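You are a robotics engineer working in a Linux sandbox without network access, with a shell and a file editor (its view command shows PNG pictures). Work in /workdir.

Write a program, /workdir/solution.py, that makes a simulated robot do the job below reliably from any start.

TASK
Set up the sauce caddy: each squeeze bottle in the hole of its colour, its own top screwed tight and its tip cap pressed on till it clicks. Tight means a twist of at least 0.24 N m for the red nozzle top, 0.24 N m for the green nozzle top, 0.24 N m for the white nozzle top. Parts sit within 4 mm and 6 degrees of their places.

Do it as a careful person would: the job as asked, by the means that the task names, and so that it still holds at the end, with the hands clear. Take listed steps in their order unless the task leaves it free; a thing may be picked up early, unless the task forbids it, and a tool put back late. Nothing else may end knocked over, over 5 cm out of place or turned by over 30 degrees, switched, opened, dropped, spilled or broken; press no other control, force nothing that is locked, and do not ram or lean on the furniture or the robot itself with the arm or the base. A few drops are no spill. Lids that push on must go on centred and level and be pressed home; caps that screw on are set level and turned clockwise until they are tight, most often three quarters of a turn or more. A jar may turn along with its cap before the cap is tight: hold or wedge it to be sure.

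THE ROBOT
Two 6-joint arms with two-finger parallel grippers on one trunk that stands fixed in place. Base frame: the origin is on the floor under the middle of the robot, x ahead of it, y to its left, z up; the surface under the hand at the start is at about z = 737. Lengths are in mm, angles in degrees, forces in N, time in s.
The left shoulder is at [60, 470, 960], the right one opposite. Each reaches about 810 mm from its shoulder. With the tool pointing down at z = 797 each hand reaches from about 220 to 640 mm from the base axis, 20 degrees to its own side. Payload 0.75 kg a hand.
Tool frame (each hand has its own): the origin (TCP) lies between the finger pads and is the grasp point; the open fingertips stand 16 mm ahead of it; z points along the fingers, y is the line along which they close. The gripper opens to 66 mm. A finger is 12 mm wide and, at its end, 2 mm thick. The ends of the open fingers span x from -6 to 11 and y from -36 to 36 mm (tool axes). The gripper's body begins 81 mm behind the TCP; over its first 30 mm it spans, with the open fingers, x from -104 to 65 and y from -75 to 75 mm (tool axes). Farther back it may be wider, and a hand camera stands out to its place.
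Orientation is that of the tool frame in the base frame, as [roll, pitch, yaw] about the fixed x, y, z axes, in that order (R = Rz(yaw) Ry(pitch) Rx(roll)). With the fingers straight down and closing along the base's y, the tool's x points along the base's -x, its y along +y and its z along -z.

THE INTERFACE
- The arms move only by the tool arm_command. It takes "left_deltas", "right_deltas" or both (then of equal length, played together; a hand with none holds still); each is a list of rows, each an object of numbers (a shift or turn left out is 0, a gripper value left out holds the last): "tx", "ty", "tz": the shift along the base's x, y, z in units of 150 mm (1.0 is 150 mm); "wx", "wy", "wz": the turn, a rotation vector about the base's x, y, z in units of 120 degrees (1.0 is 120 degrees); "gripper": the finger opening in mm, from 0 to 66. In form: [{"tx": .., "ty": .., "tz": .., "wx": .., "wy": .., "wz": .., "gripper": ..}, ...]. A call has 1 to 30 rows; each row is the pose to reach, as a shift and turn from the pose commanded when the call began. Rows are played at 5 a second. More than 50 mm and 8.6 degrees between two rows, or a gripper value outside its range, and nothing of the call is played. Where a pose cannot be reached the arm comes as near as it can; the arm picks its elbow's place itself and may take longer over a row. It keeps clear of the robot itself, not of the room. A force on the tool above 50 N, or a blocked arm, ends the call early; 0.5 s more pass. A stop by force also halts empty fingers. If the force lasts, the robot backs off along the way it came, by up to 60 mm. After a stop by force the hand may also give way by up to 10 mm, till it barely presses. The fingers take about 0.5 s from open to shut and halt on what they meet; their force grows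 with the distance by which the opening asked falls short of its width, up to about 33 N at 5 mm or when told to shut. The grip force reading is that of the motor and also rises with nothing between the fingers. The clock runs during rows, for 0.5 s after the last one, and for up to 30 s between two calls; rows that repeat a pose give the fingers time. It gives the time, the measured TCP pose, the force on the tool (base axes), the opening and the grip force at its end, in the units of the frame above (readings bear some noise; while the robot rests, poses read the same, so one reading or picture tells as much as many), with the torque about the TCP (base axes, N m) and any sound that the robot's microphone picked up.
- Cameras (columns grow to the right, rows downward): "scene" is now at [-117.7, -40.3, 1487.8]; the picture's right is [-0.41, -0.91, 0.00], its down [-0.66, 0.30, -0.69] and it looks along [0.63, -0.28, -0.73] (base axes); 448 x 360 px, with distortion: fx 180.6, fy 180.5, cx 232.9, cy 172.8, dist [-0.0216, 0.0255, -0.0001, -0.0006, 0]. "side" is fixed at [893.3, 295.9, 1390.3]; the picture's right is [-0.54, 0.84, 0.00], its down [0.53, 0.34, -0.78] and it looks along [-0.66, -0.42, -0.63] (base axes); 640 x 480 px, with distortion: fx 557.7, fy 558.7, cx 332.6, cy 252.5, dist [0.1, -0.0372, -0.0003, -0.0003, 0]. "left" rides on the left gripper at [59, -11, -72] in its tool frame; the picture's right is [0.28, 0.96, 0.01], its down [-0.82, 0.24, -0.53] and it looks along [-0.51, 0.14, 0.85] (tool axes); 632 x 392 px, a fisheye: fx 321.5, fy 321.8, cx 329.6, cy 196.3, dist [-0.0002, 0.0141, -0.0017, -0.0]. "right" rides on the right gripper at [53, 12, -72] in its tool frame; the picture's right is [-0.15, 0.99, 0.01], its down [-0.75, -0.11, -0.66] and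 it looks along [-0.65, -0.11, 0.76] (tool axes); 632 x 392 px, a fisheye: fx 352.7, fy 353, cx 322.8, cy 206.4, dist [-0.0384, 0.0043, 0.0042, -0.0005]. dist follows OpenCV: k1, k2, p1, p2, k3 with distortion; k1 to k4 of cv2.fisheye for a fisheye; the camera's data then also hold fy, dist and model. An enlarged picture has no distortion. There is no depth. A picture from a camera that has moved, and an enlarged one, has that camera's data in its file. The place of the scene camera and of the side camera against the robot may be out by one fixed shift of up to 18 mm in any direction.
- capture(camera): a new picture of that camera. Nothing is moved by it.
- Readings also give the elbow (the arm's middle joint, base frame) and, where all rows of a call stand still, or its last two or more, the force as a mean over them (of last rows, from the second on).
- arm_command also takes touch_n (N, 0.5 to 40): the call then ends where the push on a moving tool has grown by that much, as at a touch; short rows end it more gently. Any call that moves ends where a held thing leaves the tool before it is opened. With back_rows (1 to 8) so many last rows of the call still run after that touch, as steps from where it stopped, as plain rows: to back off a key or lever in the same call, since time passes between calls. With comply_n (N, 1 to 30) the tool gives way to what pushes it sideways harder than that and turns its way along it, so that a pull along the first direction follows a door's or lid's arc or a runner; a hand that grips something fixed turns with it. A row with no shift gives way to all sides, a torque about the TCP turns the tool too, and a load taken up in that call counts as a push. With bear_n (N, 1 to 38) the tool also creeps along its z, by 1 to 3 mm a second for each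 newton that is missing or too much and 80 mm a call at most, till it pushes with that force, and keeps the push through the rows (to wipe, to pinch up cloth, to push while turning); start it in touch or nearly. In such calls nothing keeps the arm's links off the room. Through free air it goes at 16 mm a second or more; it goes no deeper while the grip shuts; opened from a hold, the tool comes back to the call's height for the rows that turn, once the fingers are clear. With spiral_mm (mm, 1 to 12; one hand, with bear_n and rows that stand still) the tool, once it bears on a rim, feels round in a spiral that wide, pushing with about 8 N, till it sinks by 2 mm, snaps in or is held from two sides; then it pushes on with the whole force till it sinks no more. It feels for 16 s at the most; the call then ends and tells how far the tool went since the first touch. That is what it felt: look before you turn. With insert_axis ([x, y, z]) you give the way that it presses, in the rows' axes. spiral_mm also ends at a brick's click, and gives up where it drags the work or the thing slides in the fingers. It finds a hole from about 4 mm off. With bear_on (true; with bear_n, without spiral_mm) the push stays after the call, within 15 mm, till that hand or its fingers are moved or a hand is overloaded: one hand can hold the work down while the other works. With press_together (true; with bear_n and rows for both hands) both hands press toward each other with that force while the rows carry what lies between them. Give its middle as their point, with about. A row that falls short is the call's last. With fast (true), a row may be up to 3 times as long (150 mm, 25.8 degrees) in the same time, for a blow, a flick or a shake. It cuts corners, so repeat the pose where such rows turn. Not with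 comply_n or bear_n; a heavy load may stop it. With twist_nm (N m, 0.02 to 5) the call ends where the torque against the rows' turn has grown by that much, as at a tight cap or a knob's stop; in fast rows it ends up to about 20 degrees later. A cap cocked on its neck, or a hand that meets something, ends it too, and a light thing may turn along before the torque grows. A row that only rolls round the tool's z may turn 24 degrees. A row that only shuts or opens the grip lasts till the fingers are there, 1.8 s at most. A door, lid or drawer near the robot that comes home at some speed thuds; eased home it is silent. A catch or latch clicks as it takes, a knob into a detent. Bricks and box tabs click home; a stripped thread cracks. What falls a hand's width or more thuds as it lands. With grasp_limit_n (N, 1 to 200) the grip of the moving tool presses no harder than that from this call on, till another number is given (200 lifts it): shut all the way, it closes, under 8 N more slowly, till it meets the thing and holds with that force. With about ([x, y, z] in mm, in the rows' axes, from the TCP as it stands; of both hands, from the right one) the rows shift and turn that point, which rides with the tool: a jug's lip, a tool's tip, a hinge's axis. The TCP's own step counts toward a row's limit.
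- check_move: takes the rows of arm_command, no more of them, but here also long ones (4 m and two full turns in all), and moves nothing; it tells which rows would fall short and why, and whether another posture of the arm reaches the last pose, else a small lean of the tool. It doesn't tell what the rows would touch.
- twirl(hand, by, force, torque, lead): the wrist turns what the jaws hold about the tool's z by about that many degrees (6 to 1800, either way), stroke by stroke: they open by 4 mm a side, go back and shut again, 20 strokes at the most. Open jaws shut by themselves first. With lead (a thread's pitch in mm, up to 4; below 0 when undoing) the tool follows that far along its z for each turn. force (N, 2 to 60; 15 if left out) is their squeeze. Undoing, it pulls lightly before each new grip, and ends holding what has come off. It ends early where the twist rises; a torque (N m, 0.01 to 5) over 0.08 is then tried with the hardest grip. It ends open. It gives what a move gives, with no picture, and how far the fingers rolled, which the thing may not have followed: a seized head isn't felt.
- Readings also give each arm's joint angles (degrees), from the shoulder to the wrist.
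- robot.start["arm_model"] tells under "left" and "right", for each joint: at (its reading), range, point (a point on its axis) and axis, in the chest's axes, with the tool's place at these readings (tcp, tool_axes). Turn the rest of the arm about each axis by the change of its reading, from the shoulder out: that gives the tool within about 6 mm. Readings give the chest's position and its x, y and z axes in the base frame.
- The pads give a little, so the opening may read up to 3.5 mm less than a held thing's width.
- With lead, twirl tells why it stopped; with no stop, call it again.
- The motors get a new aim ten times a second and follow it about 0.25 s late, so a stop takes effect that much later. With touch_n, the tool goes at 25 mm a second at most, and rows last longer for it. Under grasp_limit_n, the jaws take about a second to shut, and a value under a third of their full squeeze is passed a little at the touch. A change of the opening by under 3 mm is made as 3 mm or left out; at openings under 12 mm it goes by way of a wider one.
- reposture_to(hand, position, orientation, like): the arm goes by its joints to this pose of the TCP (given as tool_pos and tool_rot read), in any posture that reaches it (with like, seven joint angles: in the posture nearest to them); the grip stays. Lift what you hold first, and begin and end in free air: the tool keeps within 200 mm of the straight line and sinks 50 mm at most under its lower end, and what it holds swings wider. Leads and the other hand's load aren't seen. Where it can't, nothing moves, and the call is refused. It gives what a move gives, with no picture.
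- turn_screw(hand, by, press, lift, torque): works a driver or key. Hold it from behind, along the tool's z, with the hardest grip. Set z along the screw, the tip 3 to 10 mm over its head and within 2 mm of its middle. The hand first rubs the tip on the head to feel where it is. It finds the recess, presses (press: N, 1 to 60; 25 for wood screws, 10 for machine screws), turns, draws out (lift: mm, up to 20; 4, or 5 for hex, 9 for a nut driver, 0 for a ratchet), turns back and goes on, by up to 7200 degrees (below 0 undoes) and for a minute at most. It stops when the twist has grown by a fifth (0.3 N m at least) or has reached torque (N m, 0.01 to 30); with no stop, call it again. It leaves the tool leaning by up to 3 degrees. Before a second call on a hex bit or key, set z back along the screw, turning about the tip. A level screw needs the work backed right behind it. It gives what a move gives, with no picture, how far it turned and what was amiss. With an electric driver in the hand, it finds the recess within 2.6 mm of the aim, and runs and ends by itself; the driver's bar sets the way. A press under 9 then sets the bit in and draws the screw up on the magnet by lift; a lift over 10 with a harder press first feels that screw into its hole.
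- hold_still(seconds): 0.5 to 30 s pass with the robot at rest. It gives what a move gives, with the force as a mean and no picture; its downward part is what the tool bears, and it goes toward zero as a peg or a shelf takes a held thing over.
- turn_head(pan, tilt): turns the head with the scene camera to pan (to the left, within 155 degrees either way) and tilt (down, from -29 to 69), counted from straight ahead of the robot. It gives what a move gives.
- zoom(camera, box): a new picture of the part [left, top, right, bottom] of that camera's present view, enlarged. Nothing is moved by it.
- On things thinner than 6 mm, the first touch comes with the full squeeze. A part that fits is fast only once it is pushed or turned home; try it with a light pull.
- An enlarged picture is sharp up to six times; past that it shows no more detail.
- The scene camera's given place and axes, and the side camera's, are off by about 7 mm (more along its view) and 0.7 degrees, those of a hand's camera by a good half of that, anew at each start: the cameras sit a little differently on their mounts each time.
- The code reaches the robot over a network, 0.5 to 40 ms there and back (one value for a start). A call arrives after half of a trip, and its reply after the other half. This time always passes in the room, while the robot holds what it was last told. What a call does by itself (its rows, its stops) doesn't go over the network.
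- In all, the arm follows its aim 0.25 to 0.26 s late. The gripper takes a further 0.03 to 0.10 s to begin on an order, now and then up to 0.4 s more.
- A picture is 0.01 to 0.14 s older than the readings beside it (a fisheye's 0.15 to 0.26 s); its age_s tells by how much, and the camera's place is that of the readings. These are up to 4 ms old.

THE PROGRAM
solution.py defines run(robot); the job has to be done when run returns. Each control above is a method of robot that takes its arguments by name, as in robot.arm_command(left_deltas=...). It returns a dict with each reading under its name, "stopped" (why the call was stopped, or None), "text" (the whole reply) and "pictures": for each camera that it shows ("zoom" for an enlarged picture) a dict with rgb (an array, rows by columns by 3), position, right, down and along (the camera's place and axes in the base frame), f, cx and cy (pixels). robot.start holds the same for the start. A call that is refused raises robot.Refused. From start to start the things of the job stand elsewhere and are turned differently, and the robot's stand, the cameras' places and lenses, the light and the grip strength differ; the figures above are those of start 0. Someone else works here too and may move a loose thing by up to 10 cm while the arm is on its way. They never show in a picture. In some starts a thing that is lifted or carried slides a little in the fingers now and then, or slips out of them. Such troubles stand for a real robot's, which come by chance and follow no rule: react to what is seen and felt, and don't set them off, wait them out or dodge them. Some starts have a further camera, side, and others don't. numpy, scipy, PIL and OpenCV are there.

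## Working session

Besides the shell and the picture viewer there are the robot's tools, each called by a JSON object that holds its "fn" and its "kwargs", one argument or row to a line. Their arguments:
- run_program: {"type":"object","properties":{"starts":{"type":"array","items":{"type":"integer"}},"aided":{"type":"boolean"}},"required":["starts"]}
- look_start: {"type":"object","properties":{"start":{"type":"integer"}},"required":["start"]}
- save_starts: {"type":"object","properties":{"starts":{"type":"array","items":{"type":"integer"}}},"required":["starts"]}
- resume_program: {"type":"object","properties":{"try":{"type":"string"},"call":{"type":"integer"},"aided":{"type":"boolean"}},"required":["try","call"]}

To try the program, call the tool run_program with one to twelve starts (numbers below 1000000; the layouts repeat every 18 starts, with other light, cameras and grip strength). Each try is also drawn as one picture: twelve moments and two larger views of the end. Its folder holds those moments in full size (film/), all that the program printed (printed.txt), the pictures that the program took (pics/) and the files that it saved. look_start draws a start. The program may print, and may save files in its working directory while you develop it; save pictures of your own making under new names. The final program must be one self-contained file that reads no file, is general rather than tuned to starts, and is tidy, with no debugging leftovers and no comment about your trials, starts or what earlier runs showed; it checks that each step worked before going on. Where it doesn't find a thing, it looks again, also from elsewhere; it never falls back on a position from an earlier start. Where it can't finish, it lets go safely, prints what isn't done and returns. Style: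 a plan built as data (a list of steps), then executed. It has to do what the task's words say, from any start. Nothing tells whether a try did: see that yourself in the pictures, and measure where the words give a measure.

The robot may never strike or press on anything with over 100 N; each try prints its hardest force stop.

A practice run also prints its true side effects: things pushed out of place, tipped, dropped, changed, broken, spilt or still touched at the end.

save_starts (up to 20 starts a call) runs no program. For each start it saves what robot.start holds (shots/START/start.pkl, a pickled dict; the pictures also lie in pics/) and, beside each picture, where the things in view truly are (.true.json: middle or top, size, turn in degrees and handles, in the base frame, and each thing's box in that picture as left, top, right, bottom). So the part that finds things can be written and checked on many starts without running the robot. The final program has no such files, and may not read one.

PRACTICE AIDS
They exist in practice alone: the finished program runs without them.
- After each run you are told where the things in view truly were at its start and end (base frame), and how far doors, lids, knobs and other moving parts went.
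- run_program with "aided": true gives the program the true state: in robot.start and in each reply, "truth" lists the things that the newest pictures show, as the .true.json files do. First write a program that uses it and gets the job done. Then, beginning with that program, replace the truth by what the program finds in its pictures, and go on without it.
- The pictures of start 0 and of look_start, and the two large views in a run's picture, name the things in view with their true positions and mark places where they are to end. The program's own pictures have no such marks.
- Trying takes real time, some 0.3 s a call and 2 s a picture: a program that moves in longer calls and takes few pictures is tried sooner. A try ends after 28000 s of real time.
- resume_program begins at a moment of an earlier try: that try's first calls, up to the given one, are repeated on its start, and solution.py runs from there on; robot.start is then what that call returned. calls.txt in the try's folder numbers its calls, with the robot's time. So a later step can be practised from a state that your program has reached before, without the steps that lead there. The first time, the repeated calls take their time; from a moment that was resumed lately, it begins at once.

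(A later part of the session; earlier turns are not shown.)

```bash
cd /workdir && cat dev/src/10_geom.py dev/src/20_shapes.py dev/src/30_view.py
```

```text
import math
from collections import Counter, namedtuple
from contextlib import contextmanager, suppress
from itertools import groupby, permutations, product

import cv2
import numpy as np


# ---------------------------------------------------------------- geometry (mm, degrees)

X, Y, Z = np.eye(3)


def norm(v):
    return float(np.linalg.norm(v))


def unit(v):
    v = np.asarray(v, float)
    return v / (np.linalg.norm(v, axis=-1, keepdims=True) + 1e-12)


def wrap(angle):
    return (angle + 180.0) % 360.0 - 180.0


def heading(v):
    return math.degrees(math.atan2(v[1], v[0]))


def angle(a, b):
    return math.degrees(math.acos(np.clip(unit(a) @ unit(b), -1, 1)))


def turn(vector):
    """Rotation matrix of a rotation vector."""
    return cv2.Rodrigues(np.radians(np.asarray(vector, float)))[0]


def turn_vector(R):
    skew = np.array([R[2, 1] - R[1, 2], R[0, 2] - R[2, 0], R[1, 0] - R[0, 1]]) / 2
    return unit(skew) * math.degrees(math.atan2(norm(skew), (np.trace(R) - 1) / 2))


def swing(a, b):
    """The least rotation that takes direction a to direction b."""
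    return turn(unit(np.cross(a, b) + 1e-9 * np.cross(a, [1, 2, 3])) * angle(a, b))


def axis_turn(first, second, deg):
    """Rotation matrices, one or many, that turn one axis toward another."""
    c, s = np.cos(np.radians(deg)), np.sin(np.radians(deg))
    R = np.zeros(np.shape(deg) + (3, 3)) + np.eye(3)
    R[..., first, first], R[..., first, second], R[..., second, first], R[..., second, second] = c, -s, s, c
    return R


def ry(deg):
    return axis_turn(2, 0, deg)


def rz(deg):
    return axis_turn(0, 1, deg)


class Pose:
    """A place p and axes R; `a @ b` chains poses and `a(points)` maps points."""

    def __init__(self, p=(0, 0, 0), R=np.eye(3)):
        self.p, self.R = np.array(p, float), np.array(R, float)

    def __matmul__(self, other):
        return Pose(self(other.p), self.R @ other.R)

    def __call__(self, points):
        return np.asarray(points, float) @ self.R.T + self.p

    def __add__(self, shift):
        return Pose(self.p + shift, self.R)

    @property
    def inv(self):
        return Pose(-self.p @ self.R, self.R.T)

    @property
    def axis(self):
        return self.R[:, 2]

    def turned(self, R, about):
        return Pose(about + R @ (self.p - about), R @ self.R)

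    def nudged(self, step):
        return Pose(self.p + step[:3], turn(step[3:]) @ self.R)

    def gap(self, other):
        """Shift and rotation vector that lead to the other pose."""
        return np.r_[other.p - self.p, turn_vector(other.R @ self.R.T)]


def from_angles(roll, pitch, yaw):
    return rz(yaw) @ ry(pitch) @ axis_turn(1, 2, roll)


def to_angles(R):
    return [heading([R[2, 2], R[2, 1]]), math.degrees(math.asin(np.clip(-R[2, 0], -1, 1))), heading(R[:, 0])]


def pointing(azimuth, tilt, roll=0.0):
    """Tool axes with the fingers `tilt` off straight down toward `azimuth`, rolled about themselves."""
    return rz(azimuth) @ ry(180 - tilt) @ rz(roll)


# ---------------------------------------------------------------- shapes of the parts

Contour = namedtuple("Contour", "points tangents inward")


class Solid:
    """A box, or a cylinder about z, between two corners in some frame."""
    middle = np.zeros(3)

    def __init__(self, frame, low, high, round_=False, pad=0.0):
        self.pose = frame @ Pose(np.add(low, high) / 2)
        self.half, self.round = np.abs(np.subtract(high, low)) / 2 + pad, round_
        self.reach = norm(self.half)

    def distance(self, points):
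        local = np.abs((points - self.pose.p) @ self.pose.R)
        over = local - self.half
        if self.round:
            over[..., 0], over[..., 1] = np.hypot(local[..., 0], local[..., 1]) - self.half[0], -1e3
        return np.linalg.norm(np.maximum(over, 0), axis=-1) + np.minimum(over.max(-1), 0)

    def hides(self, pose, eye, points, margin=0.0):
        points = pose.inv(points)
        way = unit(pose.inv(eye) - points) + 1e-9
        a, b = (-self.half - margin - points) / way, (self.half + margin - points) / way
        return np.maximum(np.minimum(a, b).max(1), 0) < np.maximum(a, b).min(1)


class Lathe:
    """A turned part: its profile as (radius, height, samples on the side above), its sharp and its rounded rings."""

    def __init__(self, profile, sharp, rounded, cylinders):
        self.solids = [((-r, -r, low), (r, r, high), True) for r, low, high in cylinders]
        self.r, self.h, counts = np.array(profile, float).T
        heights = [h for _, low, high in cylinders for h in np.linspace(low, high - 0.1, 2 + int((high - low) / 30))]
        self.hull = np.vstack([rz(np.arange(0, 360, 36)) @ [np.interp(h, self.h, self.r), 0, h] for h in heights])
        self.radius, self.height = self.r.max(), self.h.max()
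        self.middle = np.array([0, 0, self.height / 2])
        self.size = math.hypot(2 * self.radius, self.height)
        self.reach = self.size / 2 + 1
        self.rings = np.vstack([np.c_[np.full((n, 2), (r, h)), (np.arange(n) + 0.5) * 2 * np.pi / n]
                                for r, h, n in rounded + sharp])
        self.rounded = sum(n for _, _, n in rounded)
        sides = []
        for i, n in enumerate(counts[:-1].astype(int)):
            dr, dh = self.r[i + 1] - self.r[i], self.h[i + 1] - self.h[i]
            sides += [(self.r[i] + t * dr, self.h[i] + t * dh, dr / dh, side)
                      for t in (np.arange(n) + 0.5) / max(n, 1) for side in (1, -1)]
        self.sides = np.array(sides)

    def contour(self, pose, eye):
        """The outline and the sharp rings as far as they can be seen from `eye`."""
        local = pose.inv(eye)
        facing = Pose(pose.p, pose.R @ rz(heading(local)))
        r, h, slope, side = self.sides.T
        cosine = (r + slope * (local[2] - h)) / (math.hypot(*local[:2]) + 1e-6)
        phi = np.r_[self.rings[:, 2], side * np.arccos(np.clip(cosine, -1, 1))]
        r, h, n = np.r_[self.rings[:, 0], r], np.r_[self.rings[:, 1], h], len(self.rings)
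        c, s = np.cos(phi), np.sin(phi)
        points = facing(np.c_[r * c, r * s, h])
        tangents = np.r_[np.c_[-s, c, 0 * c][:n], unit(np.c_[slope * c[n:], slope * s[n:], np.ones(len(slope))])]
        inward = np.c_[-c, -s, 0.1 * np.sign(self.height / 2 - h)]
        seen = np.r_[np.ones(n, bool), np.abs(cosine) < 1] & ~self.hides(pose, eye, points, self.size)
        seen[:self.rounded] &= ~self.contains(pose.inv(points + unit(points - eye))[:self.rounded], -0.03)
        return Contour(points[seen], (tangents @ facing.R.T)[seen], (inward @ facing.R.T)[seen])

    def hides(self, pose, eye, points, within=None, margin=-0.12):
        """Which points lie behind this part."""
        points, eye = pose.inv(points), pose.inv(eye)
        way = unit(eye - points)
        if within:
            steps = np.linspace(0.08, 1, 24)[None] ** 2 * within
        else:
            steps = ((self.middle - points) * way).sum(1)[:, None] + np.linspace(-0.5, 0.5, 32) * self.size
        return (self.contains(points[:, None] + way[:, None] * steps[..., None], margin) & (steps > 0)).any(1)

    def contains(self, points, margin):
        wall = np.interp(points[..., 2], self.h, self.r + margin, left=0, right=0)
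        return np.hypot(points[..., 0], points[..., 1]) < wall


class Joined:
    """A shape with parts on it, each a (shape, pose), seen as one. But for its contour it is like the bare shape."""

    def __init__(self, bare, parts):
        self.bare, self.parts = bare, [(bare, Pose())] + parts
        self.reach = max(norm(place(shape.middle) - bare.middle) + shape.reach for shape, place in self.parts)
        self.size = bare.size * self.reach / bare.reach

    def __getattr__(self, name):
        return getattr(self.bare, name)

    def contour(self, pose, eye):
        pieces = []
        for shape, place in self.parts:
            contour = shape.contour(pose @ place, eye)
            others = [(other, pose @ there) for other, there in self.parts if there is not place]
            free = uncovered(contour.points, eye, others, -0.12)
            pieces.append([column[free] for column in contour])
        return Contour(*map(np.vstack, zip(*pieces)))


def uncovered(points, eye, covers, margin):
    """Which points are hidden by none of the covers, each a (shape, pose)."""
    free, way = np.ones(len(points), bool), unit(points - eye)
    for shape, pose in covers:
        if (np.linalg.norm(np.cross(way, pose(shape.middle) - eye), axis=1) < shape.reach).any():
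            free &= ~shape.hides(pose, eye, points, margin=margin)
    return free


class Caddy:
    """The caddy: x runs along its holes, z = 0 is its underside."""
    PLATE, FLOOR, HOLE_RADIUS = 51.0, 6.0, 28.05
    HOLES = np.array([[x, 10.0, 0] for x in (-82, 0, 82)]) + [0, 0, PLATE]
    LABELS = HOLES + [0, -46.8, 0.7]
    BOARDS = [Solid(Pose(), *corners, pad=-0.7) for corners in (
        ((-140, -52, 0), (-131, 52, 66)), ((131, -52, 0), (140, 52, 66)), ((-131, -52, 44), (131, 52, PLATE)))]
    solids = [((-140, -52, 0), (140, 52, PLATE)), ((-140, -52, 0), (-129, 52, 66)), ((129, -52, 0), (140, 52, 66)),
              ((-167, -35, 46), (-140, 35, 61)), ((140, -35, 46), (167, 35, 61))]
    hull = np.array(list(product((-140, 140), (-52, 52), (PLATE,))))
    middle, size, reach = np.array([0, 0, PLATE]), 200.0, 160.0

    def __init__(self):
        phi = np.linspace(0, 2 * np.pi, 36, endpoint=False)
        ring = np.c_[np.cos(phi), np.sin(phi), 0 * phi]
        lines = [((-125, y, self.PLATE), (125, y, self.PLATE)) for y in (-52, 52)]
        lines += [((x, -48, 65.6), (x, 48, 65.6)) for x in (-139.5, 139.5)]
        for label, side in product(self.LABELS, (1, -1)):
            lines += [(label + [-29, 11.5 * side, 0], label + [29, 11.5 * side, 0]),
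                      (label + [32 * side, -8, 0], label + [32 * side, 8, 0])]
        parts = [(hole + self.HOLE_RADIUS * ring, np.cross(Z, ring)) for hole in self.HOLES]
        for a, b in lines:
            points = np.linspace(a, b, int(norm(np.subtract(b, a)) / 7) + 2)
            parts.append((points, np.tile(unit(np.subtract(b, a)), (len(points), 1))))
        self.points, self.tangents = (np.vstack(column) for column in zip(*parts))

    def contour(self, pose, eye):
        points, tangents = pose(self.points), self.tangents @ pose.R.T
        seen = ~self.hides(pose, eye, points)
        return Contour(points[seen], tangents[seen], np.cross(pose.axis, tangents[seen]))

    def hides(self, pose, eye, points, margin=0.0):
        return np.any([board.hides(pose @ board.pose, eye, points, margin) for board in self.BOARDS], 0)


class Fingers:
    """The edges of both fingers that their own camera sees against the background."""
    EDGES = [((8.5, -0.07, 15.3), (-1.3, -0.12, 15.3), 6, (0, 1, -1)),
             ((-1.3, -0.12, 15.3), (-19.35, 4.94, -35), 20, (1, 1, 0)),
             ((8.5, 2.04, 15.3), (14.03, 14.08, -12), 16, (-1, -1, 0))]
    SECTIONS = np.array([(-62, -28, 24, 6, 32), (-35, -20, 21, 4, 26), (-12, -12, 15, 2, 15), (16, -2, 9, -0.3, 2.4)])
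    CORNERS = np.array([[(x, y, z) for x in (x0, x1) for y in (y0, y1)] for z, x0, x1, y0, y1 in SECTIONS])
    middle, size, reach = np.zeros(3), 50.0, 95.0

    def __init__(self, opening):
        parts, self.opening = [], opening
        for (a, b, n, inward), side in product(self.EDGES, ([1, 1, 1], [1, -1, 1])):
            a, b = (a + Y * opening / 2) * side, (b + Y * opening / 2) * side
            parts.append((np.linspace(a, b, n + 2)[1:-1], [unit(b - a)] * n, [np.multiply(inward, side)] * n))
        self.points, self.tangents, self.inward = (np.vstack(column) for column in zip(*parts))

    def contour(self, pose, eye):
        return Contour(pose(self.points), self.tangents @ pose.R.T, self.inward @ pose.R.T)

    def hides(self, pose, eye, points, margin=0.0):
        points = pose.inv(points)
        way = unit(pose.inv(eye) - points)
        steps = ((-20 * Z - points) * way).sum(1)[:, None] + np.linspace(-70, 70, 90)
        x, y, z = (points[:, None] + way[:, None] * steps[..., None]).T
        x0, x1, y0, y1 = (np.interp(z, self.SECTIONS[:, 0], column) for column in self.SECTIONS.T[1:])
        y = np.abs(y) - self.opening / 2
        return ((np.max([x0 - x, x - x1, y0 - y, y - y1, z - 16, -62 - z], 0) < margin) & (steps.T > 0)).any(0)


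BOTTLE = Lathe([(27, 0, 28), (27, 104, 1), (26.1, 107.5, 6), (19, 116, 7), (19, 132, 0)],
               [(27, 0, 40), (19, 116, 30), (19, 132, 60), (17.7, 132.01, 30)], [(27, 104, 50), (26.1, 107.5, 50)],
               [(27, 0, 112), (19, 112, 132)])
TOP = Lathe([(22.7, 0, 0), (23, 0.6, 7), (23, 15, 0), (22.6, 15.6, 0), (10.9, 15.61, 12), (5.85, 35.6, 0),
             (3.5, 35.61, 7), (3.5, 45.8, 0), (2.6, 47, 0)],
            [(23, 0.6, 40), (22.6, 15.6, 80), (10.9, 15.61, 36), (5.85, 35.6, 20), (3.5, 45.8, 14)], [],
            [(23, 0, 15.6), (9, 15.6, 33), (4, 33, 47)])
CAP = Lathe([(7, 0, 14), (7, 12.8, 3), (6.7, 15.3, 3), (5.6, 17.3, 0), (0, 17.31, 0)],
            [(7, 0, 40), (3.7, -0.01, 16), (7, 12.8, 10), (5.6, 17.3, 36)], [], [(7, 0, 17.3)])
CADDY = Caddy()


# ---------------------------------------------------------------- pictures and the fitting of shapes to them

Fit = namedtuple("Fit", "pose score info")


def soft(x):
    return 0.5 + 0.5 * np.tanh(x)


class View:
    """One picture with its lens and the pose of its camera."""

    def __init__(self, picture, pose=None, arm=None):
        self.picture, self.rgb, self.arm = picture, picture["rgb"], arm
        self.pose = pose or self.stated_pose(picture)
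        self.focal = np.array([picture["f"], picture.get("fy", picture["f"])])
        self.centre = np.array([picture["cx"], picture["cy"]])
        self.dist, self.fisheye = picture.get("dist"), picture.get("model") == "fisheye"
        self.size = np.array(self.rgb.shape[1::-1])
        self.cache = {}

    @staticmethod
    def stated_pose(picture):
        u, _, v = np.linalg.svd(np.array([picture["right"], picture["down"], picture["along"]], float).T)
        return Pose(picture["position"], u @ v)

    @classmethod
    def stitched(cls, tiles, focal=900.0):
        """One picture from enlarged parts of one view."""
        low = np.min([-tile.centre / tile.focal for tile in tiles], 0) * focal
        size = tuple((np.max([(tile.size - tile.centre) / tile.focal for tile in tiles], 0) * focal - low).astype(int))
        total, weights = 0, 1e-6
        for tile in tiles:
            warp = np.c_[np.diag(focal / tile.focal), -low - tile.centre * focal / tile.focal]
            weight = cv2.warpAffine(np.outer(*map(np.hanning, tile.size[::-1])) ** 2 + 1e-4, warp, size)[..., None]
            rgb = cv2.warpAffine(tile.rgb, warp, size, flags=cv2.INTER_CUBIC, borderMode=cv2.BORDER_REPLICATE)
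            total, weights = total + weight * rgb, weights + weight
        return cls(dict(rgb=(total / weights).astype(np.uint8), f=focal, cx=-low[0], cy=-low[1]), tiles[0].pose)

    def part(self, point, radius):
        """The piece of the picture round a point, or None if the point is out of view."""
        at, half = self.project(point), radius * self.scale(point) + 8
        if self.shows(at):
            (x0, y0), (x1, y1) = np.maximum(at - half, 0).astype(int), (at + half).astype(int)
            part = View(dict(self.picture, rgb=self.rgb[y0:y1, x0:x1], cx=self.centre[0] - x0, cy=self.centre[1] - y0),
                        self.pose, self.arm)
            part.cache = {key: image[y0:y1, x0:x1] for key, image in self.cache.items() if isinstance(key, str)}
            return part

    @property
    def eye(self):
        return self.pose.p

    def stretch(self, square):
        if self.dist is None:
            return 1.0
        return np.polyval(np.r_[1, self.dist[:4 if self.fisheye else 2]][::-1], np.minimum(square, 4))

    def project(self, points):
        q = (np.asarray(points, float) - self.eye) @ self.pose.R
        if self.fisheye:
            across = np.hypot(q[..., :1], q[..., 1:2]) + 1e-9
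            flat = q[..., :2] * np.arctan2(across, q[..., 2:]) / across
        else:
            flat = q[..., :2] / np.maximum(q[..., 2:], 1.0)
        return self.centre + self.focal * flat * self.stretch((flat * flat).sum(-1, keepdims=True))

    def ray(self, pixels):
        flat = (np.asarray(pixels, float) - self.centre) / self.focal
        seen = off = np.linalg.norm(flat, axis=-1, keepdims=True) + 1e-9
        for _ in range(6):
            off = seen / self.stretch(off * off)
        off = off if self.fisheye else np.arctan(off)
        return np.concatenate([flat / seen * np.sin(off), np.cos(off)], -1) @ self.pose.R.T

    def on_plane(self, pixels, height):
        ray = self.ray(pixels)
        return self.eye + ray * (height - self.eye[2]) / np.minimum(ray[..., 2:], -1e-3)

    def scale(self, point):
        """Pixels to the millimetre at a point."""
        return norm(self.project(point + np.eye(3)) - self.project(point)) / math.sqrt(2)

    def shows(self, pixels, border=3):
        return ((pixels >= border) & (pixels < self.size - border)).all(-1)

    def tones(self, blur):
        """Brightness and stressed colour, in which edges are sought."""
        if blur not in self.cache:
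            light = cv2.GaussianBlur((self.rgb.astype(np.float32) / 128) ** 1.6, (0, 0), blur)
            mean = light.mean(2, keepdims=True)
            self.cache[blur] = np.dstack([mean + 0.06, 1.6 * (light - mean)])
        return self.cache[blur]

    def colour(self, name):
        """How far each pixel has the named colour, from 0 to 1."""
        if name not in self.cache:
            r, g, b = np.log(cv2.GaussianBlur(self.rgb.astype(np.float32), (0, 0), 1.0) + 6).transpose(2, 0, 1)
            self.cache[name] = {
                "red": lambda: soft((r - g - 0.35 - 0.45 * np.clip(g - b, 0, 1)) / 0.12),
                "green": lambda: soft((g - r - 0.22) / 0.1) * soft((g - b - 0.12) / 0.08),
                "white": lambda: soft((0.45 - (r + g) / 2 + b) / 0.12) * soft((0.33 - abs(r - g)) / 0.08)
                * soft((g - 3.9) / 0.3),
                "dark": lambda: soft((4.3 - np.maximum(r, g)) / 0.3),
                None: lambda: np.ones_like(r)}[name]()
        return self.cache[name]

    def outline(self, points):
        """A mask of the picture's part that some points span."""
        pixels = np.clip(self.project(points), -4000, 4000).round().astype(np.int32)
        return cv2.fillConvexPoly(np.zeros(self.rgb.shape[:2], np.uint8), cv2.convexHull(pixels), 1) > 0

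    def sample(self, image, points):
        at = self.project(points).astype(np.float32)
        return cv2.remap(image, at[..., 0], at[..., 1], cv2.INTER_LINEAR)

    def edge_maps(self, shrink, colour):
        """For 16 directions of the normal: how clear an edge with the colour on its inner side is."""
        if (shrink, colour) not in self.cache:
            size = tuple(self.size // shrink)
            small = [cv2.resize(image[:size[1] * shrink, :size[0] * shrink], size, interpolation=cv2.INTER_AREA)
                     for image in (self.tones(max(0.8, 0.5 * shrink)), self.colour(colour))]
            gx, gy = (cv2.Sobel(small[0], cv2.CV_32F, *order) / small[0][..., :1] / 12 for order in ((1, 0), (0, 1)))
            xx, xy, yy = (gx * gx).sum(2), (gx * gy).sum(2), (gy * gy).sum(2)
            maps = []
            for phi in np.arange(16) * np.pi / 8:
                c, s = math.cos(phi), math.sin(phi)
                along = np.sqrt(np.maximum(c * c * xx + 2 * c * s * xy + s * s * yy, 0) + 1e-12)
                clear = along / (along + 0.035) * (along * along / (xx + yy + 1e-9)) ** 2
                inner = cv2.warpAffine(small[1], np.float32([[1, 0, -1.5 * c], [0, 1, -1.5 * s]]), size)
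                maps.append((clear * (0.5 + 0.5 * inner)).astype(np.float32))
            self.cache[shrink, colour] = np.array(maps)
        return self.cache[shrink, colour]

    def trace(self, contour, covers=()):
        """The contour's uncovered points with their pixels and inward normals."""
        free = uncovered(contour.points, self.eye, covers, 0.8)
        points, tangents, inward = (column[free] for column in contour)
        pixels = self.project(points)
        normals = unit(self.project(points + 0.2 * tangents) - pixels)[:, ::-1] * [1, -1]
        flip = ((self.project(points + inward) - pixels) * normals).sum(1) < 0
        return points, pixels, np.where(flip[:, None], -normals, normals)

    def nearest_edges(self, pixels, normals, reach, blur, colour):
        """For each pixel, how far along its normal the likeliest edge lies, and how clear that is."""
        steps = np.arange(-reach - 2, reach + 3, dtype=float)
        line = pixels[:, None] + steps[:, None] * normals[:, None]

        def sample(image, shift):
            at = (line + shift[:, None]).astype(np.float32)
            return cv2.remap(image, at[..., 0], at[..., 1], cv2.INTER_LINEAR, borderMode=cv2.BORDER_REPLICATE)

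        tones = sum(sample(self.tones(blur), k * blur * normals[:, ::-1] * [1, -1]) for k in (-2, 0, 2))
        slope = np.linalg.norm(tones[:, 2:] - tones[:, :-2], axis=2) * blur
        inner = sample(self.colour(colour), (1.5 + blur) * normals)[:, 2:-2]
        left, mid, right = slope[:, :-2], slope[:, 1:-1], slope[:, 2:]
        clear = ((mid >= left) & (mid > right)) * mid / (mid + 0.09 * tones[:, 2:-2, 0])
        best = np.arange(len(pixels)), (clear * (1 + inner) * np.exp(-1.5 * (steps[2:-2] / reach) ** 2)).argmax(1)
        bend = np.minimum(left[best] - 2 * mid[best] + right[best], -1e-9)
        return steps[2:-2][best[1]] + np.clip(0.5 * (left[best] - right[best]) / bend, -0.5, 0.5), clear[best]


def coarseness(view, shape, pose):
    """The step, in pixels, at which a shape is sought."""
    return int(np.clip(round(view.scale(pose(shape.middle)) * min(shape.size, 120) / 70), 1, 8))


def match(view, shape, colour, guesses, spread, covers=(), keep=3):
    """Slides each guessed pose's contour over the picture; gives the best (score, pose)."""
    shrink = coarseness(view, shape, guesses[0])
    reach = int(min(spread * view.scale(guesses[0](shape.middle)) / shrink, 150)) + 2
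    pad = 2 * reach
    maps = np.pad(view.edge_maps(shrink, colour), ((0, 0), (pad, pad), (pad, pad)), constant_values=0.15)
    rows, cols = np.mgrid[-reach:reach + 1, -reach:reach + 1]
    near = (1 - 0.15 * (rows ** 2 + cols ** 2) / reach ** 2).astype(np.float32)
    found = []
    for pose in guesses:
        _, pixels, normals = view.trace(shape.contour(pose, view.eye), covers)
        corner = np.round((pixels + 0.5) / shrink - 0.5).astype(int) + pad - reach
        inside = ((corner >= 0) & (corner + pad < maps.shape[:0:-1])).all(1)
        bins = np.round(np.arctan2(normals[:, 1], normals[:, 0]) * 8 / np.pi).astype(int) % 16
        total = np.full(near.shape, 0.15 * (~inside).sum(), np.float32)
        for k, (col, row) in zip(bins[inside], corner[inside]):
            total += maps[k, row:row + pad + 1, col:col + pad + 1]
        total *= near / max(len(pixels), 20)
        middle = pose(shape.middle)
        for _ in range(2):
            row, col = np.unravel_index(total.argmax(), total.shape)
            ray = view.ray(view.project(middle) + shrink * np.array([col - reach, row - reach]))
            found.append((total[row, col], pose + (view.eye + ray * norm(middle - view.eye) - middle)))
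            total[max(row - 3, 0):row + 4, max(col - 3, 0):col + 4] = 0
    return sorted(found, key=lambda item: -item[0])[:keep]


def refine(view, shape, colour, pose, prior, firmness, coarse=2, covers=()):
    """Pulls a shape's contour onto the picture's edges; `firmness` (6 x 6) ties it to the `prior` pose."""
    stages = [(2 * coarse + 3, max(1.0, 0.6 * coarse))] * 2 + [(coarse + 3, max(1.0, 0.4 * coarse))] * 2
    for reach, blur in stages + [(3, 1.0)] * 3:
        points, pixels, normals = view.trace(shape.contour(pose, view.eye), covers)
        shown = view.shows(pixels)
        if shown.sum() < 15:
            return Fit(pose, 0.0, np.zeros((6, 6)))
        points, pixels, normals = points[shown], pixels[shown], normals[shown]
        miss, clear = view.nearest_edges(pixels, normals, reach, blur, colour)
        middle = pose(shape.middle)
        pull = np.stack([((view.project(points + 0.1 * e) - pixels) * normals).sum(1) for e in np.eye(3)], 1) / 0.1
        slope = np.c_[pull, np.cross(points - middle, pull) * math.pi / 180]
        back = Pose(middle, pose.R).gap(Pose(prior(shape.middle), prior.R))
        step, noise = np.zeros(6), max(0.7, reach / 4)
        for _ in range(5):
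            weight = clear / (1 + ((miss - slope @ step) / noise) ** 2) / noise ** 2 * min(1, 25 / len(miss))
            info = slope.T @ (slope * weight[:, None])
            step = np.linalg.solve(info + firmness, slope.T @ (weight * miss) + firmness @ back)
        pose = pose.turned(turn(step[3:]), middle) + step[:3]
    agreement = clear * np.exp(-0.5 * ((miss - slope @ step) / max(0.9, 0.35 * coarseness(view, shape, pose))) ** 2)
    return Fit(pose, float(agreement.sum() / max(len(miss), 35)), info)


def locate(view, shape, colour, guess, doubt, covers=(), turns=None):
    """The best fit of a shape near a guess whose middle and turn have the covariance `doubt`."""
    middle = guess(shape.middle)
    sight, distance = unit(middle - view.eye), norm(middle - view.eye)
    flat = np.eye(3) - np.outer(sight, sight)
    spread = 3 * math.sqrt(np.linalg.eigvalsh(flat @ doubt[:3, :3] @ flat)[-1]) + 1.5
    depth = 2.5 * math.sqrt(sight @ doubt[:3, :3] @ sight)
    layers = int(min(depth / (0.045 * distance) + 0.5, 4))
    if turns is None:
        rolls = int(min(0.6 * math.sqrt(sight @ doubt[3:, 3:] @ sight), 4))
        turns = [turn(4 * k * sight) for k in sorted(range(-rolls, rolls + 1), key=abs)]
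    guesses = [guess.turned(R, middle) + sight * depth * k / max(layers, 1)
               for k in sorted(range(-layers, layers + 1), key=abs) for R in turns]
    starts = [pose for _, pose in match(view, shape, colour, guesses, spread, covers, 3 if len(guesses) < 8 else 5)]
    firmness = np.linalg.inv(4 * doubt + 0.25 * np.eye(6))

    def refined(start, axes, coarse):
        return refine(view, shape, colour, start, Pose(middle - axes @ shape.middle, axes), firmness, coarse, covers), axes

    def merit(found):
        off = found[0].pose(shape.middle) - middle
        return found[0].score - 0.01 * off @ firmness[:3, :3] @ off

    fit, axes = max([refined(start, start.R, coarseness(view, shape, guess)) for start in guesses[:1] + starts], key=merit)
    hops = view.pose.R @ rz(np.arange(0, 360, 60)) @ X  # from one of two edges that lie close to the other
    return max([(fit, axes)] + [refined(fit.pose + hop, axes, 0) for hop in hops], key=merit)[0]
```

```bash
cd /workdir && cat dev/src/40_arm.py dev/src/50_belief.py dev/src/60_rig.py
```

```text
# ---------------------------------------------------------------- the arms

class Arm:
    """Kinematics and readings of one arm. A posture is six joint angles."""
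    LOW, HIGH = np.array([-175, -104, 2, -175, -105, -175.0]), np.array([175, 70, 178, 175, 126, 175.0])
    SCATTER = np.array([0.05, 0.15, 0.14, 0.11, 0.13, 0.1])  # of where a joint stops
    STIFFNESS = np.array([43, 265, 227, 10, 37, 10.4])  # N m a radian
    UPPER, FORE, HAND = np.array([60, 0, 300.0]), 300.0, 199.7
    UPPER_ARM, FOREARM = ((-35, -45, 0), (90, 45, 330)), ((-30, -34, -30), (30, 34, 300))
    BODY = [((-42, -76, -120), (32, 76, -78)), ((-112, -24, -138), (-42, 24, -92)), ((32, -26, -110), (68, 26, -60)),
            ((-36, -38, -224), (36, 38, -120))]

    def __init__(self, side, start):
        self.side, self.sign = side, 1 if side == "left" else -1
        self.shoulder = np.array([60.0, 470.0 * self.sign, 960.0])
        self.signs = np.array([-self.sign, 1, 1, -self.sign, 1, -self.sign])
        self.lead = np.zeros(6)  # how far each motor's aim is ahead of its joint
        self.read(start)
        self.lens = View(start["pictures"][side])
        self.mount = self.reading.inv @ self.lens.pose

    def read(self, reply):
        s = self.side
        self.reading = Pose(reply[s + "_tool_pos"], from_angles(*reply[s + "_tool_rot"]))
        self.opening = reply[s + "_grip_width"]
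        self.q = np.delete(reply[s + "_joint angles"], 2) * self.signs
        slope, miss = self.slope(self.q), self.tool(self.q).gap(self.reading)
        self.q = self.q + np.linalg.solve(slope.T @ slope + np.eye(6), slope.T @ miss)

    def links(self, q):
        """Places and axes of the upper arm, the forearm and the tool, for one or many postures."""
        q = np.asarray(q, float).T
        upper = rz(q[0]) @ ry(q[1])
        fore = upper @ ry(q[2])
        tool = fore @ rz(q[3]) @ ry(q[4]) @ rz(q[5])
        elbow = self.shoulder + upper @ self.UPPER
        tcp = elbow + self.FORE * fore[..., 2] + self.HAND * tool[..., 2]
        return (self.shoulder + 0 * elbow, upper), (elbow, fore), (tcp, tool)

    def tool(self, q):
        return Pose(*self.links(q)[2])

    def bulk(self, q, pad):
        """The arm without its fingers, as solids."""
        upper, fore, tool = (Pose(*link) for link in self.links(q))
        boxes = [(upper, self.UPPER_ARM), (fore, self.FOREARM)] + [(tool, box) for box in self.BODY]
        return [Solid(link, *box, pad=pad) for link, box in boxes]

    def slope(self, q, point=(0, 0, 0)):
        """How a point of the tool shifts and turns with each joint."""
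        here = self.tool(q) @ Pose(point)
        return np.array([here.gap(self.tool(q + 0.01 * e) @ Pose(point)) for e in np.eye(6)]).T / 0.01

    def postures(self, pose, margin=2.0):
        """The postures with the elbow up that bring the tool to a pose."""
        wrist = pose.p - self.HAND * pose.axis - self.shoulder
        far, upper, kink = norm(wrist), norm(self.UPPER), angle(self.UPPER, Z)
        if not 120 < far < upper + self.FORE - 1.5 * margin:
            return []
        bend = math.degrees(math.acos((far ** 2 - upper ** 2 - self.FORE ** 2) / (2 * upper * self.FORE)))
        rise = math.degrees(math.acos((far ** 2 + upper ** 2 - self.FORE ** 2) / (2 * upper * far)))
        arm = [heading(wrist), angle(wrist, Z) - rise - kink, bend + kink]
        M = (rz(arm[0]) @ ry(arm[1] + arm[2])).T @ pose.R
        roll, pitch, spin = heading(M[:, 2]), angle(M[:, 2], Z), heading([-M[2, 0], M[2, 1]])
        both = np.r_[arm, roll, pitch, spin], np.r_[arm, wrap(roll + 180), -pitch, wrap(spin + 180)]
        return [q for q in both if (q > self.LOW + margin).all() and (q < self.HIGH - margin).all()]

    def nearest(self, pose, q, margin=0.5):
        return min(self.postures(pose, margin), key=lambda other: np.abs(other - q).sum(), default=None)

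    def softness(self, q):
        """How far gravity pulls each joint off its aim, and how far the aim must lead to overcome friction."""
        (_, upper), (elbow, fore), (tcp, tool) = self.links(q)
        near, wrist, hand = (np.array([elbow, elbow + self.FORE * fore[:, 2], tcp - 90 * tool[:, 2]])
                             - self.shoulder) @ rz(q[0])[:, 0]
        lever = np.cross(tool[:, 2], -Z) @ fore
        droop = [0, (1.27 * near + 2.3 * hand) / 1000, 1.33 * (hand - near) / 1000, 0.37 * lever[2],
                 0.12 * lever @ rz(q[3])[:, 1], 0]
        return np.array(droop), np.array([0.13, 0.4 + abs(near + wrist + 0.35 * hand) / 1050, 0.38, 0.1, 0.2, 0.14])

    def strain(self, q, force):
        """How far the aims must lead for the tool to push with a force."""
        return np.degrees(np.degrees(self.slope(q)[:3].T) @ force / 1000 / self.STIFFNESS)

    @property
    def aim(self):
        return self.q + self.lead - self.softness(self.q)[0]

    def aims(self, path):
        """What to tell the motors so that the joints follow a path in spite of gravity and friction."""
        aims, last, lead = [self.aim], self.q, self.lead
        for q in path:
            droop, band = self.softness(q)
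            ahead = np.where(np.abs(q - last) > 0.02, band * np.sign(q - last), lead)
            if len(aims) == 1 and np.abs(ahead - lead).max() > 0.5:
                aims.append(aims[0] + ahead - lead)
            aims.append(q + ahead - droop)
            last, lead = q, ahead
        return aims

    def note_move(self, before, aim):
        """Keeps track of the leads: a joint that went the way it was led is at the edge of its band."""
        droop, band = self.softness(self.q)
        lead = aim + droop - self.q
        self.lead = np.where((self.q - before) * np.sign(lead) > 0.15, band * np.sign(lead), np.clip(lead, -band, band))


# ---------------------------------------------------------------- what is known, and how surely

class Belief:
    """A Kalman filter over named six-number values: poses, and the errors of an arm's joints."""

    def __init__(self):
        self.values, self.slots, self.cov, self.used = {}, {}, np.zeros((0, 0)), set()

    def __getitem__(self, key):
        self.used.add(key)
        return self.values[key]

    def put(self, key, value, spread):
        """Starts a value afresh."""
        if key not in self.slots:
            self.slots[key] = slice(len(self.cov), len(self.cov) + 6)
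            self.cov = np.pad(self.cov, (0, 6))
        self.values[key] = value
        self.cov[self.slots[key]] = self.cov[:, self.slots[key]] = 0
        self.loosen(key, spread)

    def loosen(self, key, spread):
        self.cov[self.slots[key], self.slots[key]] += np.diag(np.square(spread)) if np.ndim(spread) == 1 else spread

    def fade(self, key, kept, spread):
        """Lets a passing error die away while a new one takes its place."""
        self.values[key] = self.values[key] * kept
        self.cov[self.slots[key]] *= kept[:, None]
        self.cov[:, self.slots[key]] *= kept
        self.loosen(key, spread * np.sqrt(1 - kept ** 2))

    def nudge(self, key, step):
        value = self.values[key]
        self.values[key] = value.nudged(step) if isinstance(value, Pose) else value + step

    def slope(self, function):
        """A pose that depends on the values, and how it changes with each of them."""
        self.used = set()
        pose, slope = function(), np.zeros((6, len(self.cov)))
        for key, i in product(list(self.used), range(6)):
            value = self.values[key]
            self.nudge(key, 0.01 * np.eye(6)[i])
            slope[:, self.slots[key].start + i] = pose.gap(function()) / 0.01
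            self.values[key] = value
        return pose, slope

    def doubt(self, function):
        slope = self.slope(function)[1]
        return slope @ self.cov @ slope.T

    def rebase(self, key, function):
        """Replaces a pose by one that follows from the present values."""
        self.values[key], slope = self.slope(function)
        change = np.eye(len(self.cov))
        change[self.slots[key]] = slope
        self.cov = change @ self.cov @ change.T

    def observe(self, function, seen, info, gate):
        """Takes in a measured pose unless it is more of a surprise than `gate`; gives that surprise."""
        weights, axes = np.linalg.eigh((info + info.T) / 2)
        root = (axes * np.sqrt(np.maximum(weights, 0))).T
        before, step = dict(self.values), np.zeros(len(self.cov))
        for _ in range(2):
            pose, slope = self.slope(function)
            slope = root @ slope
            miss = root @ pose.gap(seen) + slope @ step
            inverse = np.linalg.inv(slope @ self.cov @ slope.T + np.eye(6))
            surprise, gain = math.sqrt(miss @ inverse @ miss), self.cov @ slope.T @ inverse
            self.values, step = dict(before), gain @ miss
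            if surprise > gate:
                return surprise
            for key, slot in self.slots.items():
                self.nudge(key, step[slot])
        self.cov -= gain @ slope @ self.cov
        self.cov = (self.cov + self.cov.T) / 2
        return surprise


class Thing:
    """A part of the job. Its pose is kept relative to its parent: an arm, another thing or the room (None)."""

    def __init__(self, name, shape, colour=None):
        self.name, self.shape, self.colour = name, shape, colour
        self.parent = None
        self.known = self.inspected = self.fastened = False
        self.clarity, self.losses = 0.0, 0  # how well the scene camera shows it; how often it was missed


# ---------------------------------------------------------------- moving and looking

TABLE_HEIGHT = 737.0  # roughly; the true height is measured


class Trouble(Exception):
    """A step did not work out."""


def centred(shape, pose):
    return Pose(pose(shape.middle), pose.R)


def stretched(across, along, axis):
    """Covariance with one spread across an axis and another along it."""
    return across ** 2 * np.eye(3) + (along ** 2 - across ** 2) * np.outer(axis, axis)


def stacked(shift, tilt):
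    return np.block([[shift, np.zeros((3, 3))], [np.zeros((3, 3)), tilt]])


class Rig:
    """The robot with its estimate of itself and of the things."""
    JOINT_ERROR, JOINT_PLAY = np.array([1.3, 0.6, 0.6, 3.2, 1.6, 2.6]), np.array([0.04, 0.05, 0.08, 0.15, 0.15, 0.15])

    def __init__(self, robot):
        self.robot, self.belief, self.things = robot, Belief(), []
        self.left, self.right = self.arms = Arm("left", robot.start), Arm("right", robot.start)
        self.head = View(robot.start["pictures"]["scene"])
        self.floor, self.clicks = Thing("face of the board", None), 0
        self.belief.put(self.floor, Pose([440, 0, TABLE_HEIGHT + BOARD[2]]), [0.01, 0.01, 10, 0.4, 0.4, 0.01])
        self.belief.put("scene", Pose(), [9, 9, 12, 0.6, 0.6, 0.6])
        for arm in self.arms:
            self.belief.put((arm, "error"), np.zeros(6), self.JOINT_ERROR)
            self.belief.put((arm, "play"), np.zeros(6), self.JOINT_PLAY)
            self.belief.put((arm, "mount"), Pose(), [2.5, 2.5, 7, 0.25, 0.25, 0.25])

    def other(self, arm):
        return self.left if arm is self.right else self.right

    # where things truly are

    def error(self, arm):
        return self.belief[arm, "error"] + self.belief[arm, "play"]

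    def posture(self, arm):
        return arm.q + self.error(arm)

    def pose(self, item):
        """The estimated true pose of an arm's tool or of a thing."""
        if item is None:
            return Pose()
        if isinstance(item, Arm):
            return item.tool(self.posture(item))
        return self.pose(item.parent) @ self.belief[item]

    def relative(self, thing, base):
        return self.pose(base).inv @ self.pose(thing)

    def camera(self, arm):
        """The estimated true pose of an arm's camera, or of the scene camera for None."""
        if arm is None:
            return self.head.pose @ self.belief["scene"]
        return self.pose(arm) @ arm.mount @ self.belief[arm, "mount"]

    def place(self, thing, parent, pose, spread):
        """Starts the estimate of a thing afresh, from its pose in the parent's frame."""
        thing.parent, thing.known = parent, True
        self.belief.put(thing, pose, np.full(6, 0.01))
        self.unsettle(thing, spread[:3], spread[3:])

    def hand_over(self, thing, parent, shift=0.5, tilt=1.0):
        """From now on the thing moves with another parent."""
        self.belief.rebase(thing, lambda: self.pose(parent).inv @ self.pose(thing))
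        thing.parent = parent
        self.unsettle(thing, shift, tilt)

    def unsettle(self, thing, shift, tilt):
        """The thing may have shifted along the room's axes, and turned about its middle."""
        lever = np.eye(6)
        lever[:3, 3:] = np.cross(self.belief[thing].R @ thing.shape.middle, np.eye(3)).T * math.pi / 180
        lever = lever @ stacked(*[self.pose(thing.parent).R.T] * 2)
        self.belief.loosen(thing, lever @ np.diag(np.square(np.r_[np.ones(3) * shift, np.ones(3) * tilt])) @ lever.T)

    # moving

    def call(self, control, **arguments):
        reply = getattr(self.robot, control)(**arguments)
        self.clicks += any(sound in str(reply.get("heard")) for sound in ("snap", "click"))
        for arm in self.arms:
            before = arm.q
            arm.read(reply)
            self.belief.fade((arm, "play"), np.exp(-np.abs(arm.q - before) / 3), self.JOINT_PLAY)
        return reply

    def command(self, arm, steps, opening=None, **options):
        """Plays rows, each a shift and turn from the present aim."""
        rows = [dict(zip(("tx", "ty", "tz", "wx", "wy", "wz"), map(float, step / np.repeat([150, 120], 3))))
                for step in steps]
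        if opening is not None:
            rows[0]["gripper"] = float(opening)
        reply = self.call("arm_command", **{arm.side + "_deltas": rows}, **options)
        if reply["stopped"]:
            arm.lead = arm.softness(arm.q)[0]
        return reply

    def grip(self, arm, opening, **options):
        return self.command(arm, np.zeros((2, 6)), opening, **options)

    def follow(self, arm, path, **options):
        """Takes the arm through true postures; gives the last reply."""
        aims = arm.aims([q - self.error(arm) for q in path])
        start, poses = arm.tool(aims[0]), []
        for a, b in zip(aims, aims[1:]):
            gap = arm.tool(a).gap(arm.tool(b))
            count = int(max(norm(gap[:3]) / 42, norm(gap[3:]) / 7.5)) + 1
            poses += [arm.tool(q) for q in np.linspace(a, b, count + 1)[1:]]
        poses.append(poses[-1])
        before = arm.q
        for mark in range(0, len(poses), 30):
            reply = self.command(arm, [start.gap(pose) for pose in poses[mark:mark + 30]], **options)
            start = poses[mark:mark + 30][-1]
            if reply["stopped"]:
                return reply
        arm.note_move(before, aims[-1])
        return reply

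    def swivel(self, arm, posture):
        """Goes to a near posture joint by joint, as the wrist must to pass its straight position."""
        before, aim = arm.q, arm.aims([posture - self.error(arm)])[-1]
        self.call("reposture_to", hand=arm.side, position=list(arm.tool(aim).p), orientation=to_angles(arm.tool(aim).R),
                  like=list(np.insert(aim * arm.signs, 2, 0)))
        arm.note_move(before, aim)

    def line(self, arm, start, pose, step=8.0):
        """Postures along the straight way from a posture to a pose, or None if the arm can't go there."""
        here, path = arm.tool(start), [start]
        gap = here.gap(pose)
        count = int(max(norm(gap[:3]) / step, norm(gap[3:]) * 4 / step)) + 1
        for share in np.arange(1, count + 1) / count:
            q = arm.nearest(here.nudged(share * gap), path[-1])
            if q is None or np.abs(q - path[-1]).max() > 12 + step:
                return None
            path.append(q)
        return path[1:]

    def glide(self, arm, pose, step=8.0, **options):
        path = self.line(arm, self.posture(arm), pose, step)
        if path is None:
            raise Trouble(f"the {arm.side} arm can't reach that far")
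        return self.follow(arm, path, **options)

    def trace(self, arm, poses):
        """Takes the tool through poses that lie close together, one a row."""
        path = [self.posture(arm)]
        for pose in poses:
            path += self.line(arm, path[-1], pose) or [None]
            if path[-1] is None:
                raise Trouble(f"the {arm.side} arm can't reach that far")
        return self.follow(arm, path[1:])

    def settle(self, arm, pose, across, along, tilt, axis=None, point=(0, 0, 0), tries=6):
        """Brings a point of the tool to within some slack of its goal, moving only the joints that help.

        The slack grows with each try, and has doubled after `tries`."""
        axis = pose.axis if axis is None else axis
        weigh = stacked(stretched(across ** -0.5, along ** -0.5, axis), stretched(tilt ** -0.5, 0.6, axis))
        for done in range(2 * tries + 1):
            q = self.posture(arm)
            miss = weigh @ (arm.tool(q) @ Pose(point)).gap(pose @ Pose(point))
            if norm(miss) < 1 + (done / tries) ** 3 or done == 2 * tries:
                return norm(miss)
            plans, slope = [], weigh @ arm.slope(q, point)
            for used in list(product((0, 1), repeat=6))[1:]:
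                step = np.linalg.solve((slope * used).T @ (slope * used) + 0.02 * np.eye(6), (slope * used).T @ miss)
                step = np.where(np.abs(step) > arm.SCATTER / 2, step, 0)
                plans.append((norm(slope @ step - miss) ** 2 + norm(slope * (step != 0) * arm.SCATTER) ** 2
                              + 99 * (not step.any()), step))
            step = min(plans, key=lambda plan: plan[0])[1]
            run_up = np.sign(step) * np.where(np.abs(step) < 3 * arm.SCATTER, 3 * arm.SCATTER, 0)
            self.follow(arm, [q - run_up] * 2 * bool(run_up.any()) + [q + step] * 2)

    def relax(self, arm, opening=None, **options):
        """Takes the leads off, so that friction holds the joints where they are; may work the fingers too."""
        aim = arm.aim
        arm.lead = np.zeros(6)
        return self.command(arm, [arm.tool(aim).gap(arm.tool(arm.aim))] * 2, opening, **options)

    def roll(self, arm, degrees, push=0.0):
        """Turns the hand about its own axis, pushing down if asked to; gives the twist that it feels."""
        start, rows = arm.tool(arm.aim), int(abs(degrees) / 23) + 1
        arm.lead = arm.lead + arm.strain(arm.q, -push * Z)
        pushed = arm.tool(arm.aim)
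        steps = [start.gap(pushed @ Pose(R=rz(degrees * min(i / rows, 1)))) for i in range(not push, rows + 3)]
        return self.command(arm, steps)[arm.side + "_torque"][2]

    # looking

    def picture(self, arm, point=None, radius=None):
        """A picture from an arm's camera or the scene camera, enlarged about a point if one is given."""
        name, lens = (arm.side, arm.lens) if arm else ("scene", self.head)
        pose = self.camera(arm)
        if point is not None:
            at = lens.pose(pose.inv(point))
            half = np.clip(radius * lens.scale(at), lens.size[0] / 12, None) * np.array([1, 1 if arm else 0.8])
            middle = np.clip(lens.project(at), np.minimum(half, lens.size / 2), np.maximum(lens.size - half, lens.size / 2))
        if point is None or half[0] > 0.3 * lens.size[0]:
            return View(self.robot.capture(camera=name)["pictures"][name], pose, arm)
        box = [int(round(v)) for v in np.r_[middle - half, middle + half]]
        return View(self.robot.zoom(camera=name, box=box)["pictures"]["zoom"], pose, arm)

    def doubt(self, arm, shape, where):
        """Covariance, in the room's axes, of a shape's middle and turn as a camera will find them."""
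        axes = stacked(*[self.camera(arm).R] * 2)
        return axes @ self.belief.doubt(lambda: self.camera(arm).inv @ centred(shape, where())) @ axes.T

    def measure(self, view, shape, colour, where, covers=(), least=0.47, gate=5.0, spread=None):
        """Fits a shape near where it should be and takes the result in; gives the fit, or None."""
        view.pose = self.camera(view.arm)
        doubt = spread ** 2 * np.eye(6) if spread else self.doubt(view.arm, shape, where)
        fit = locate(view, shape, colour, where(), doubt, covers)
        if fit.score < least:
            return None
        seen = view.pose.inv @ centred(shape, fit.pose)
        blur = norm(seen.p) / view.focal[0]
        depth = (0.002 + 0.25 * (blur + 0.6) / min(shape.size, 100)) * norm(seen.p)
        floor = stacked(stretched(0.08 + 0.15 * blur, depth, unit(seen.p)),
                        (0.15 + 15 * blur / shape.size) ** 2 * np.eye(3))
        axes = stacked(*[view.pose.R] * 2)
        info = axes.T @ fit.info @ axes
        surprise = self.belief.observe(lambda: self.camera(view.arm).inv @ centred(shape, where()), seen,
                                       np.linalg.solve(np.eye(6) + info @ floor, info), gate)
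        return fit if surprise <= gate else None

    def whole(self, thing):
        """A thing and the parts that are fast on it."""
        return [thing] + [part for other in self.things if other.fastened and other.parent is thing
                          for part in self.whole(other)]

    def figure(self, thing):
        parts = [(part.shape, self.relative(part, thing)) for part in self.whole(thing)[1:]]
        return Joined(thing.shape, parts) if parts else thing.shape

    def covers(self, thing, seen_by):
        """What may hide a part of a thing from an arm's camera, or from the scene camera."""
        covers = [(other.shape, self.pose(other)) for other in self.things
                  if other.known and other not in self.whole(thing)]
        for arm in self.arms:
            covers.append((Fingers(arm.opening), self.pose(arm)))
            covers += [(solid, solid.pose) for solid in arm.bulk(self.posture(arm), 8) if not seen_by]
        return covers

    def in_view(self, arm, thing, posture):
        """How many points of a thing's contour an arm's camera would see from a posture."""
        now, arm.q = arm.q, posture - self.error(arm)
        lens, frame = arm.lens, arm.lens.pose @ self.camera(arm).inv
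        covers = [(shape, frame @ pose) for shape, pose in self.covers(thing, arm)]
        arm.q = now
        return lens.shows(lens.trace(thing.shape.contour(frame @ self.pose(thing), lens.eye), covers)[1], 12).sum()

    def check(self, view, thing, **options):
        """Measures a thing in a picture that is already taken."""
        return self.measure(view, self.figure(thing), thing.colour, lambda: self.pose(thing),
                            self.covers(thing, view.arm), **options)

    def sight(self, arm, thing, **options):
        """Takes an enlarged picture of a thing and measures it there."""
        shape = self.figure(thing)
        spread = math.sqrt(np.linalg.eigvalsh(self.doubt(arm, shape, lambda: self.pose(thing))[:3, :3])[-1])
        view = self.picture(arm, self.pose(thing)(shape.middle), 0.55 * shape.size + 2.5 * spread + 3)
        return self.check(view, thing, **options)

    def sight_fingers(self, arm):
        """Finds how the camera truly sits on its hand."""
        view = self.picture(arm, self.pose(arm)(5 * Z), arm.opening / 2 + 16)
        return self.measure(view, Fingers(arm.opening), "dark", lambda: self.pose(arm), least=0.6)
```

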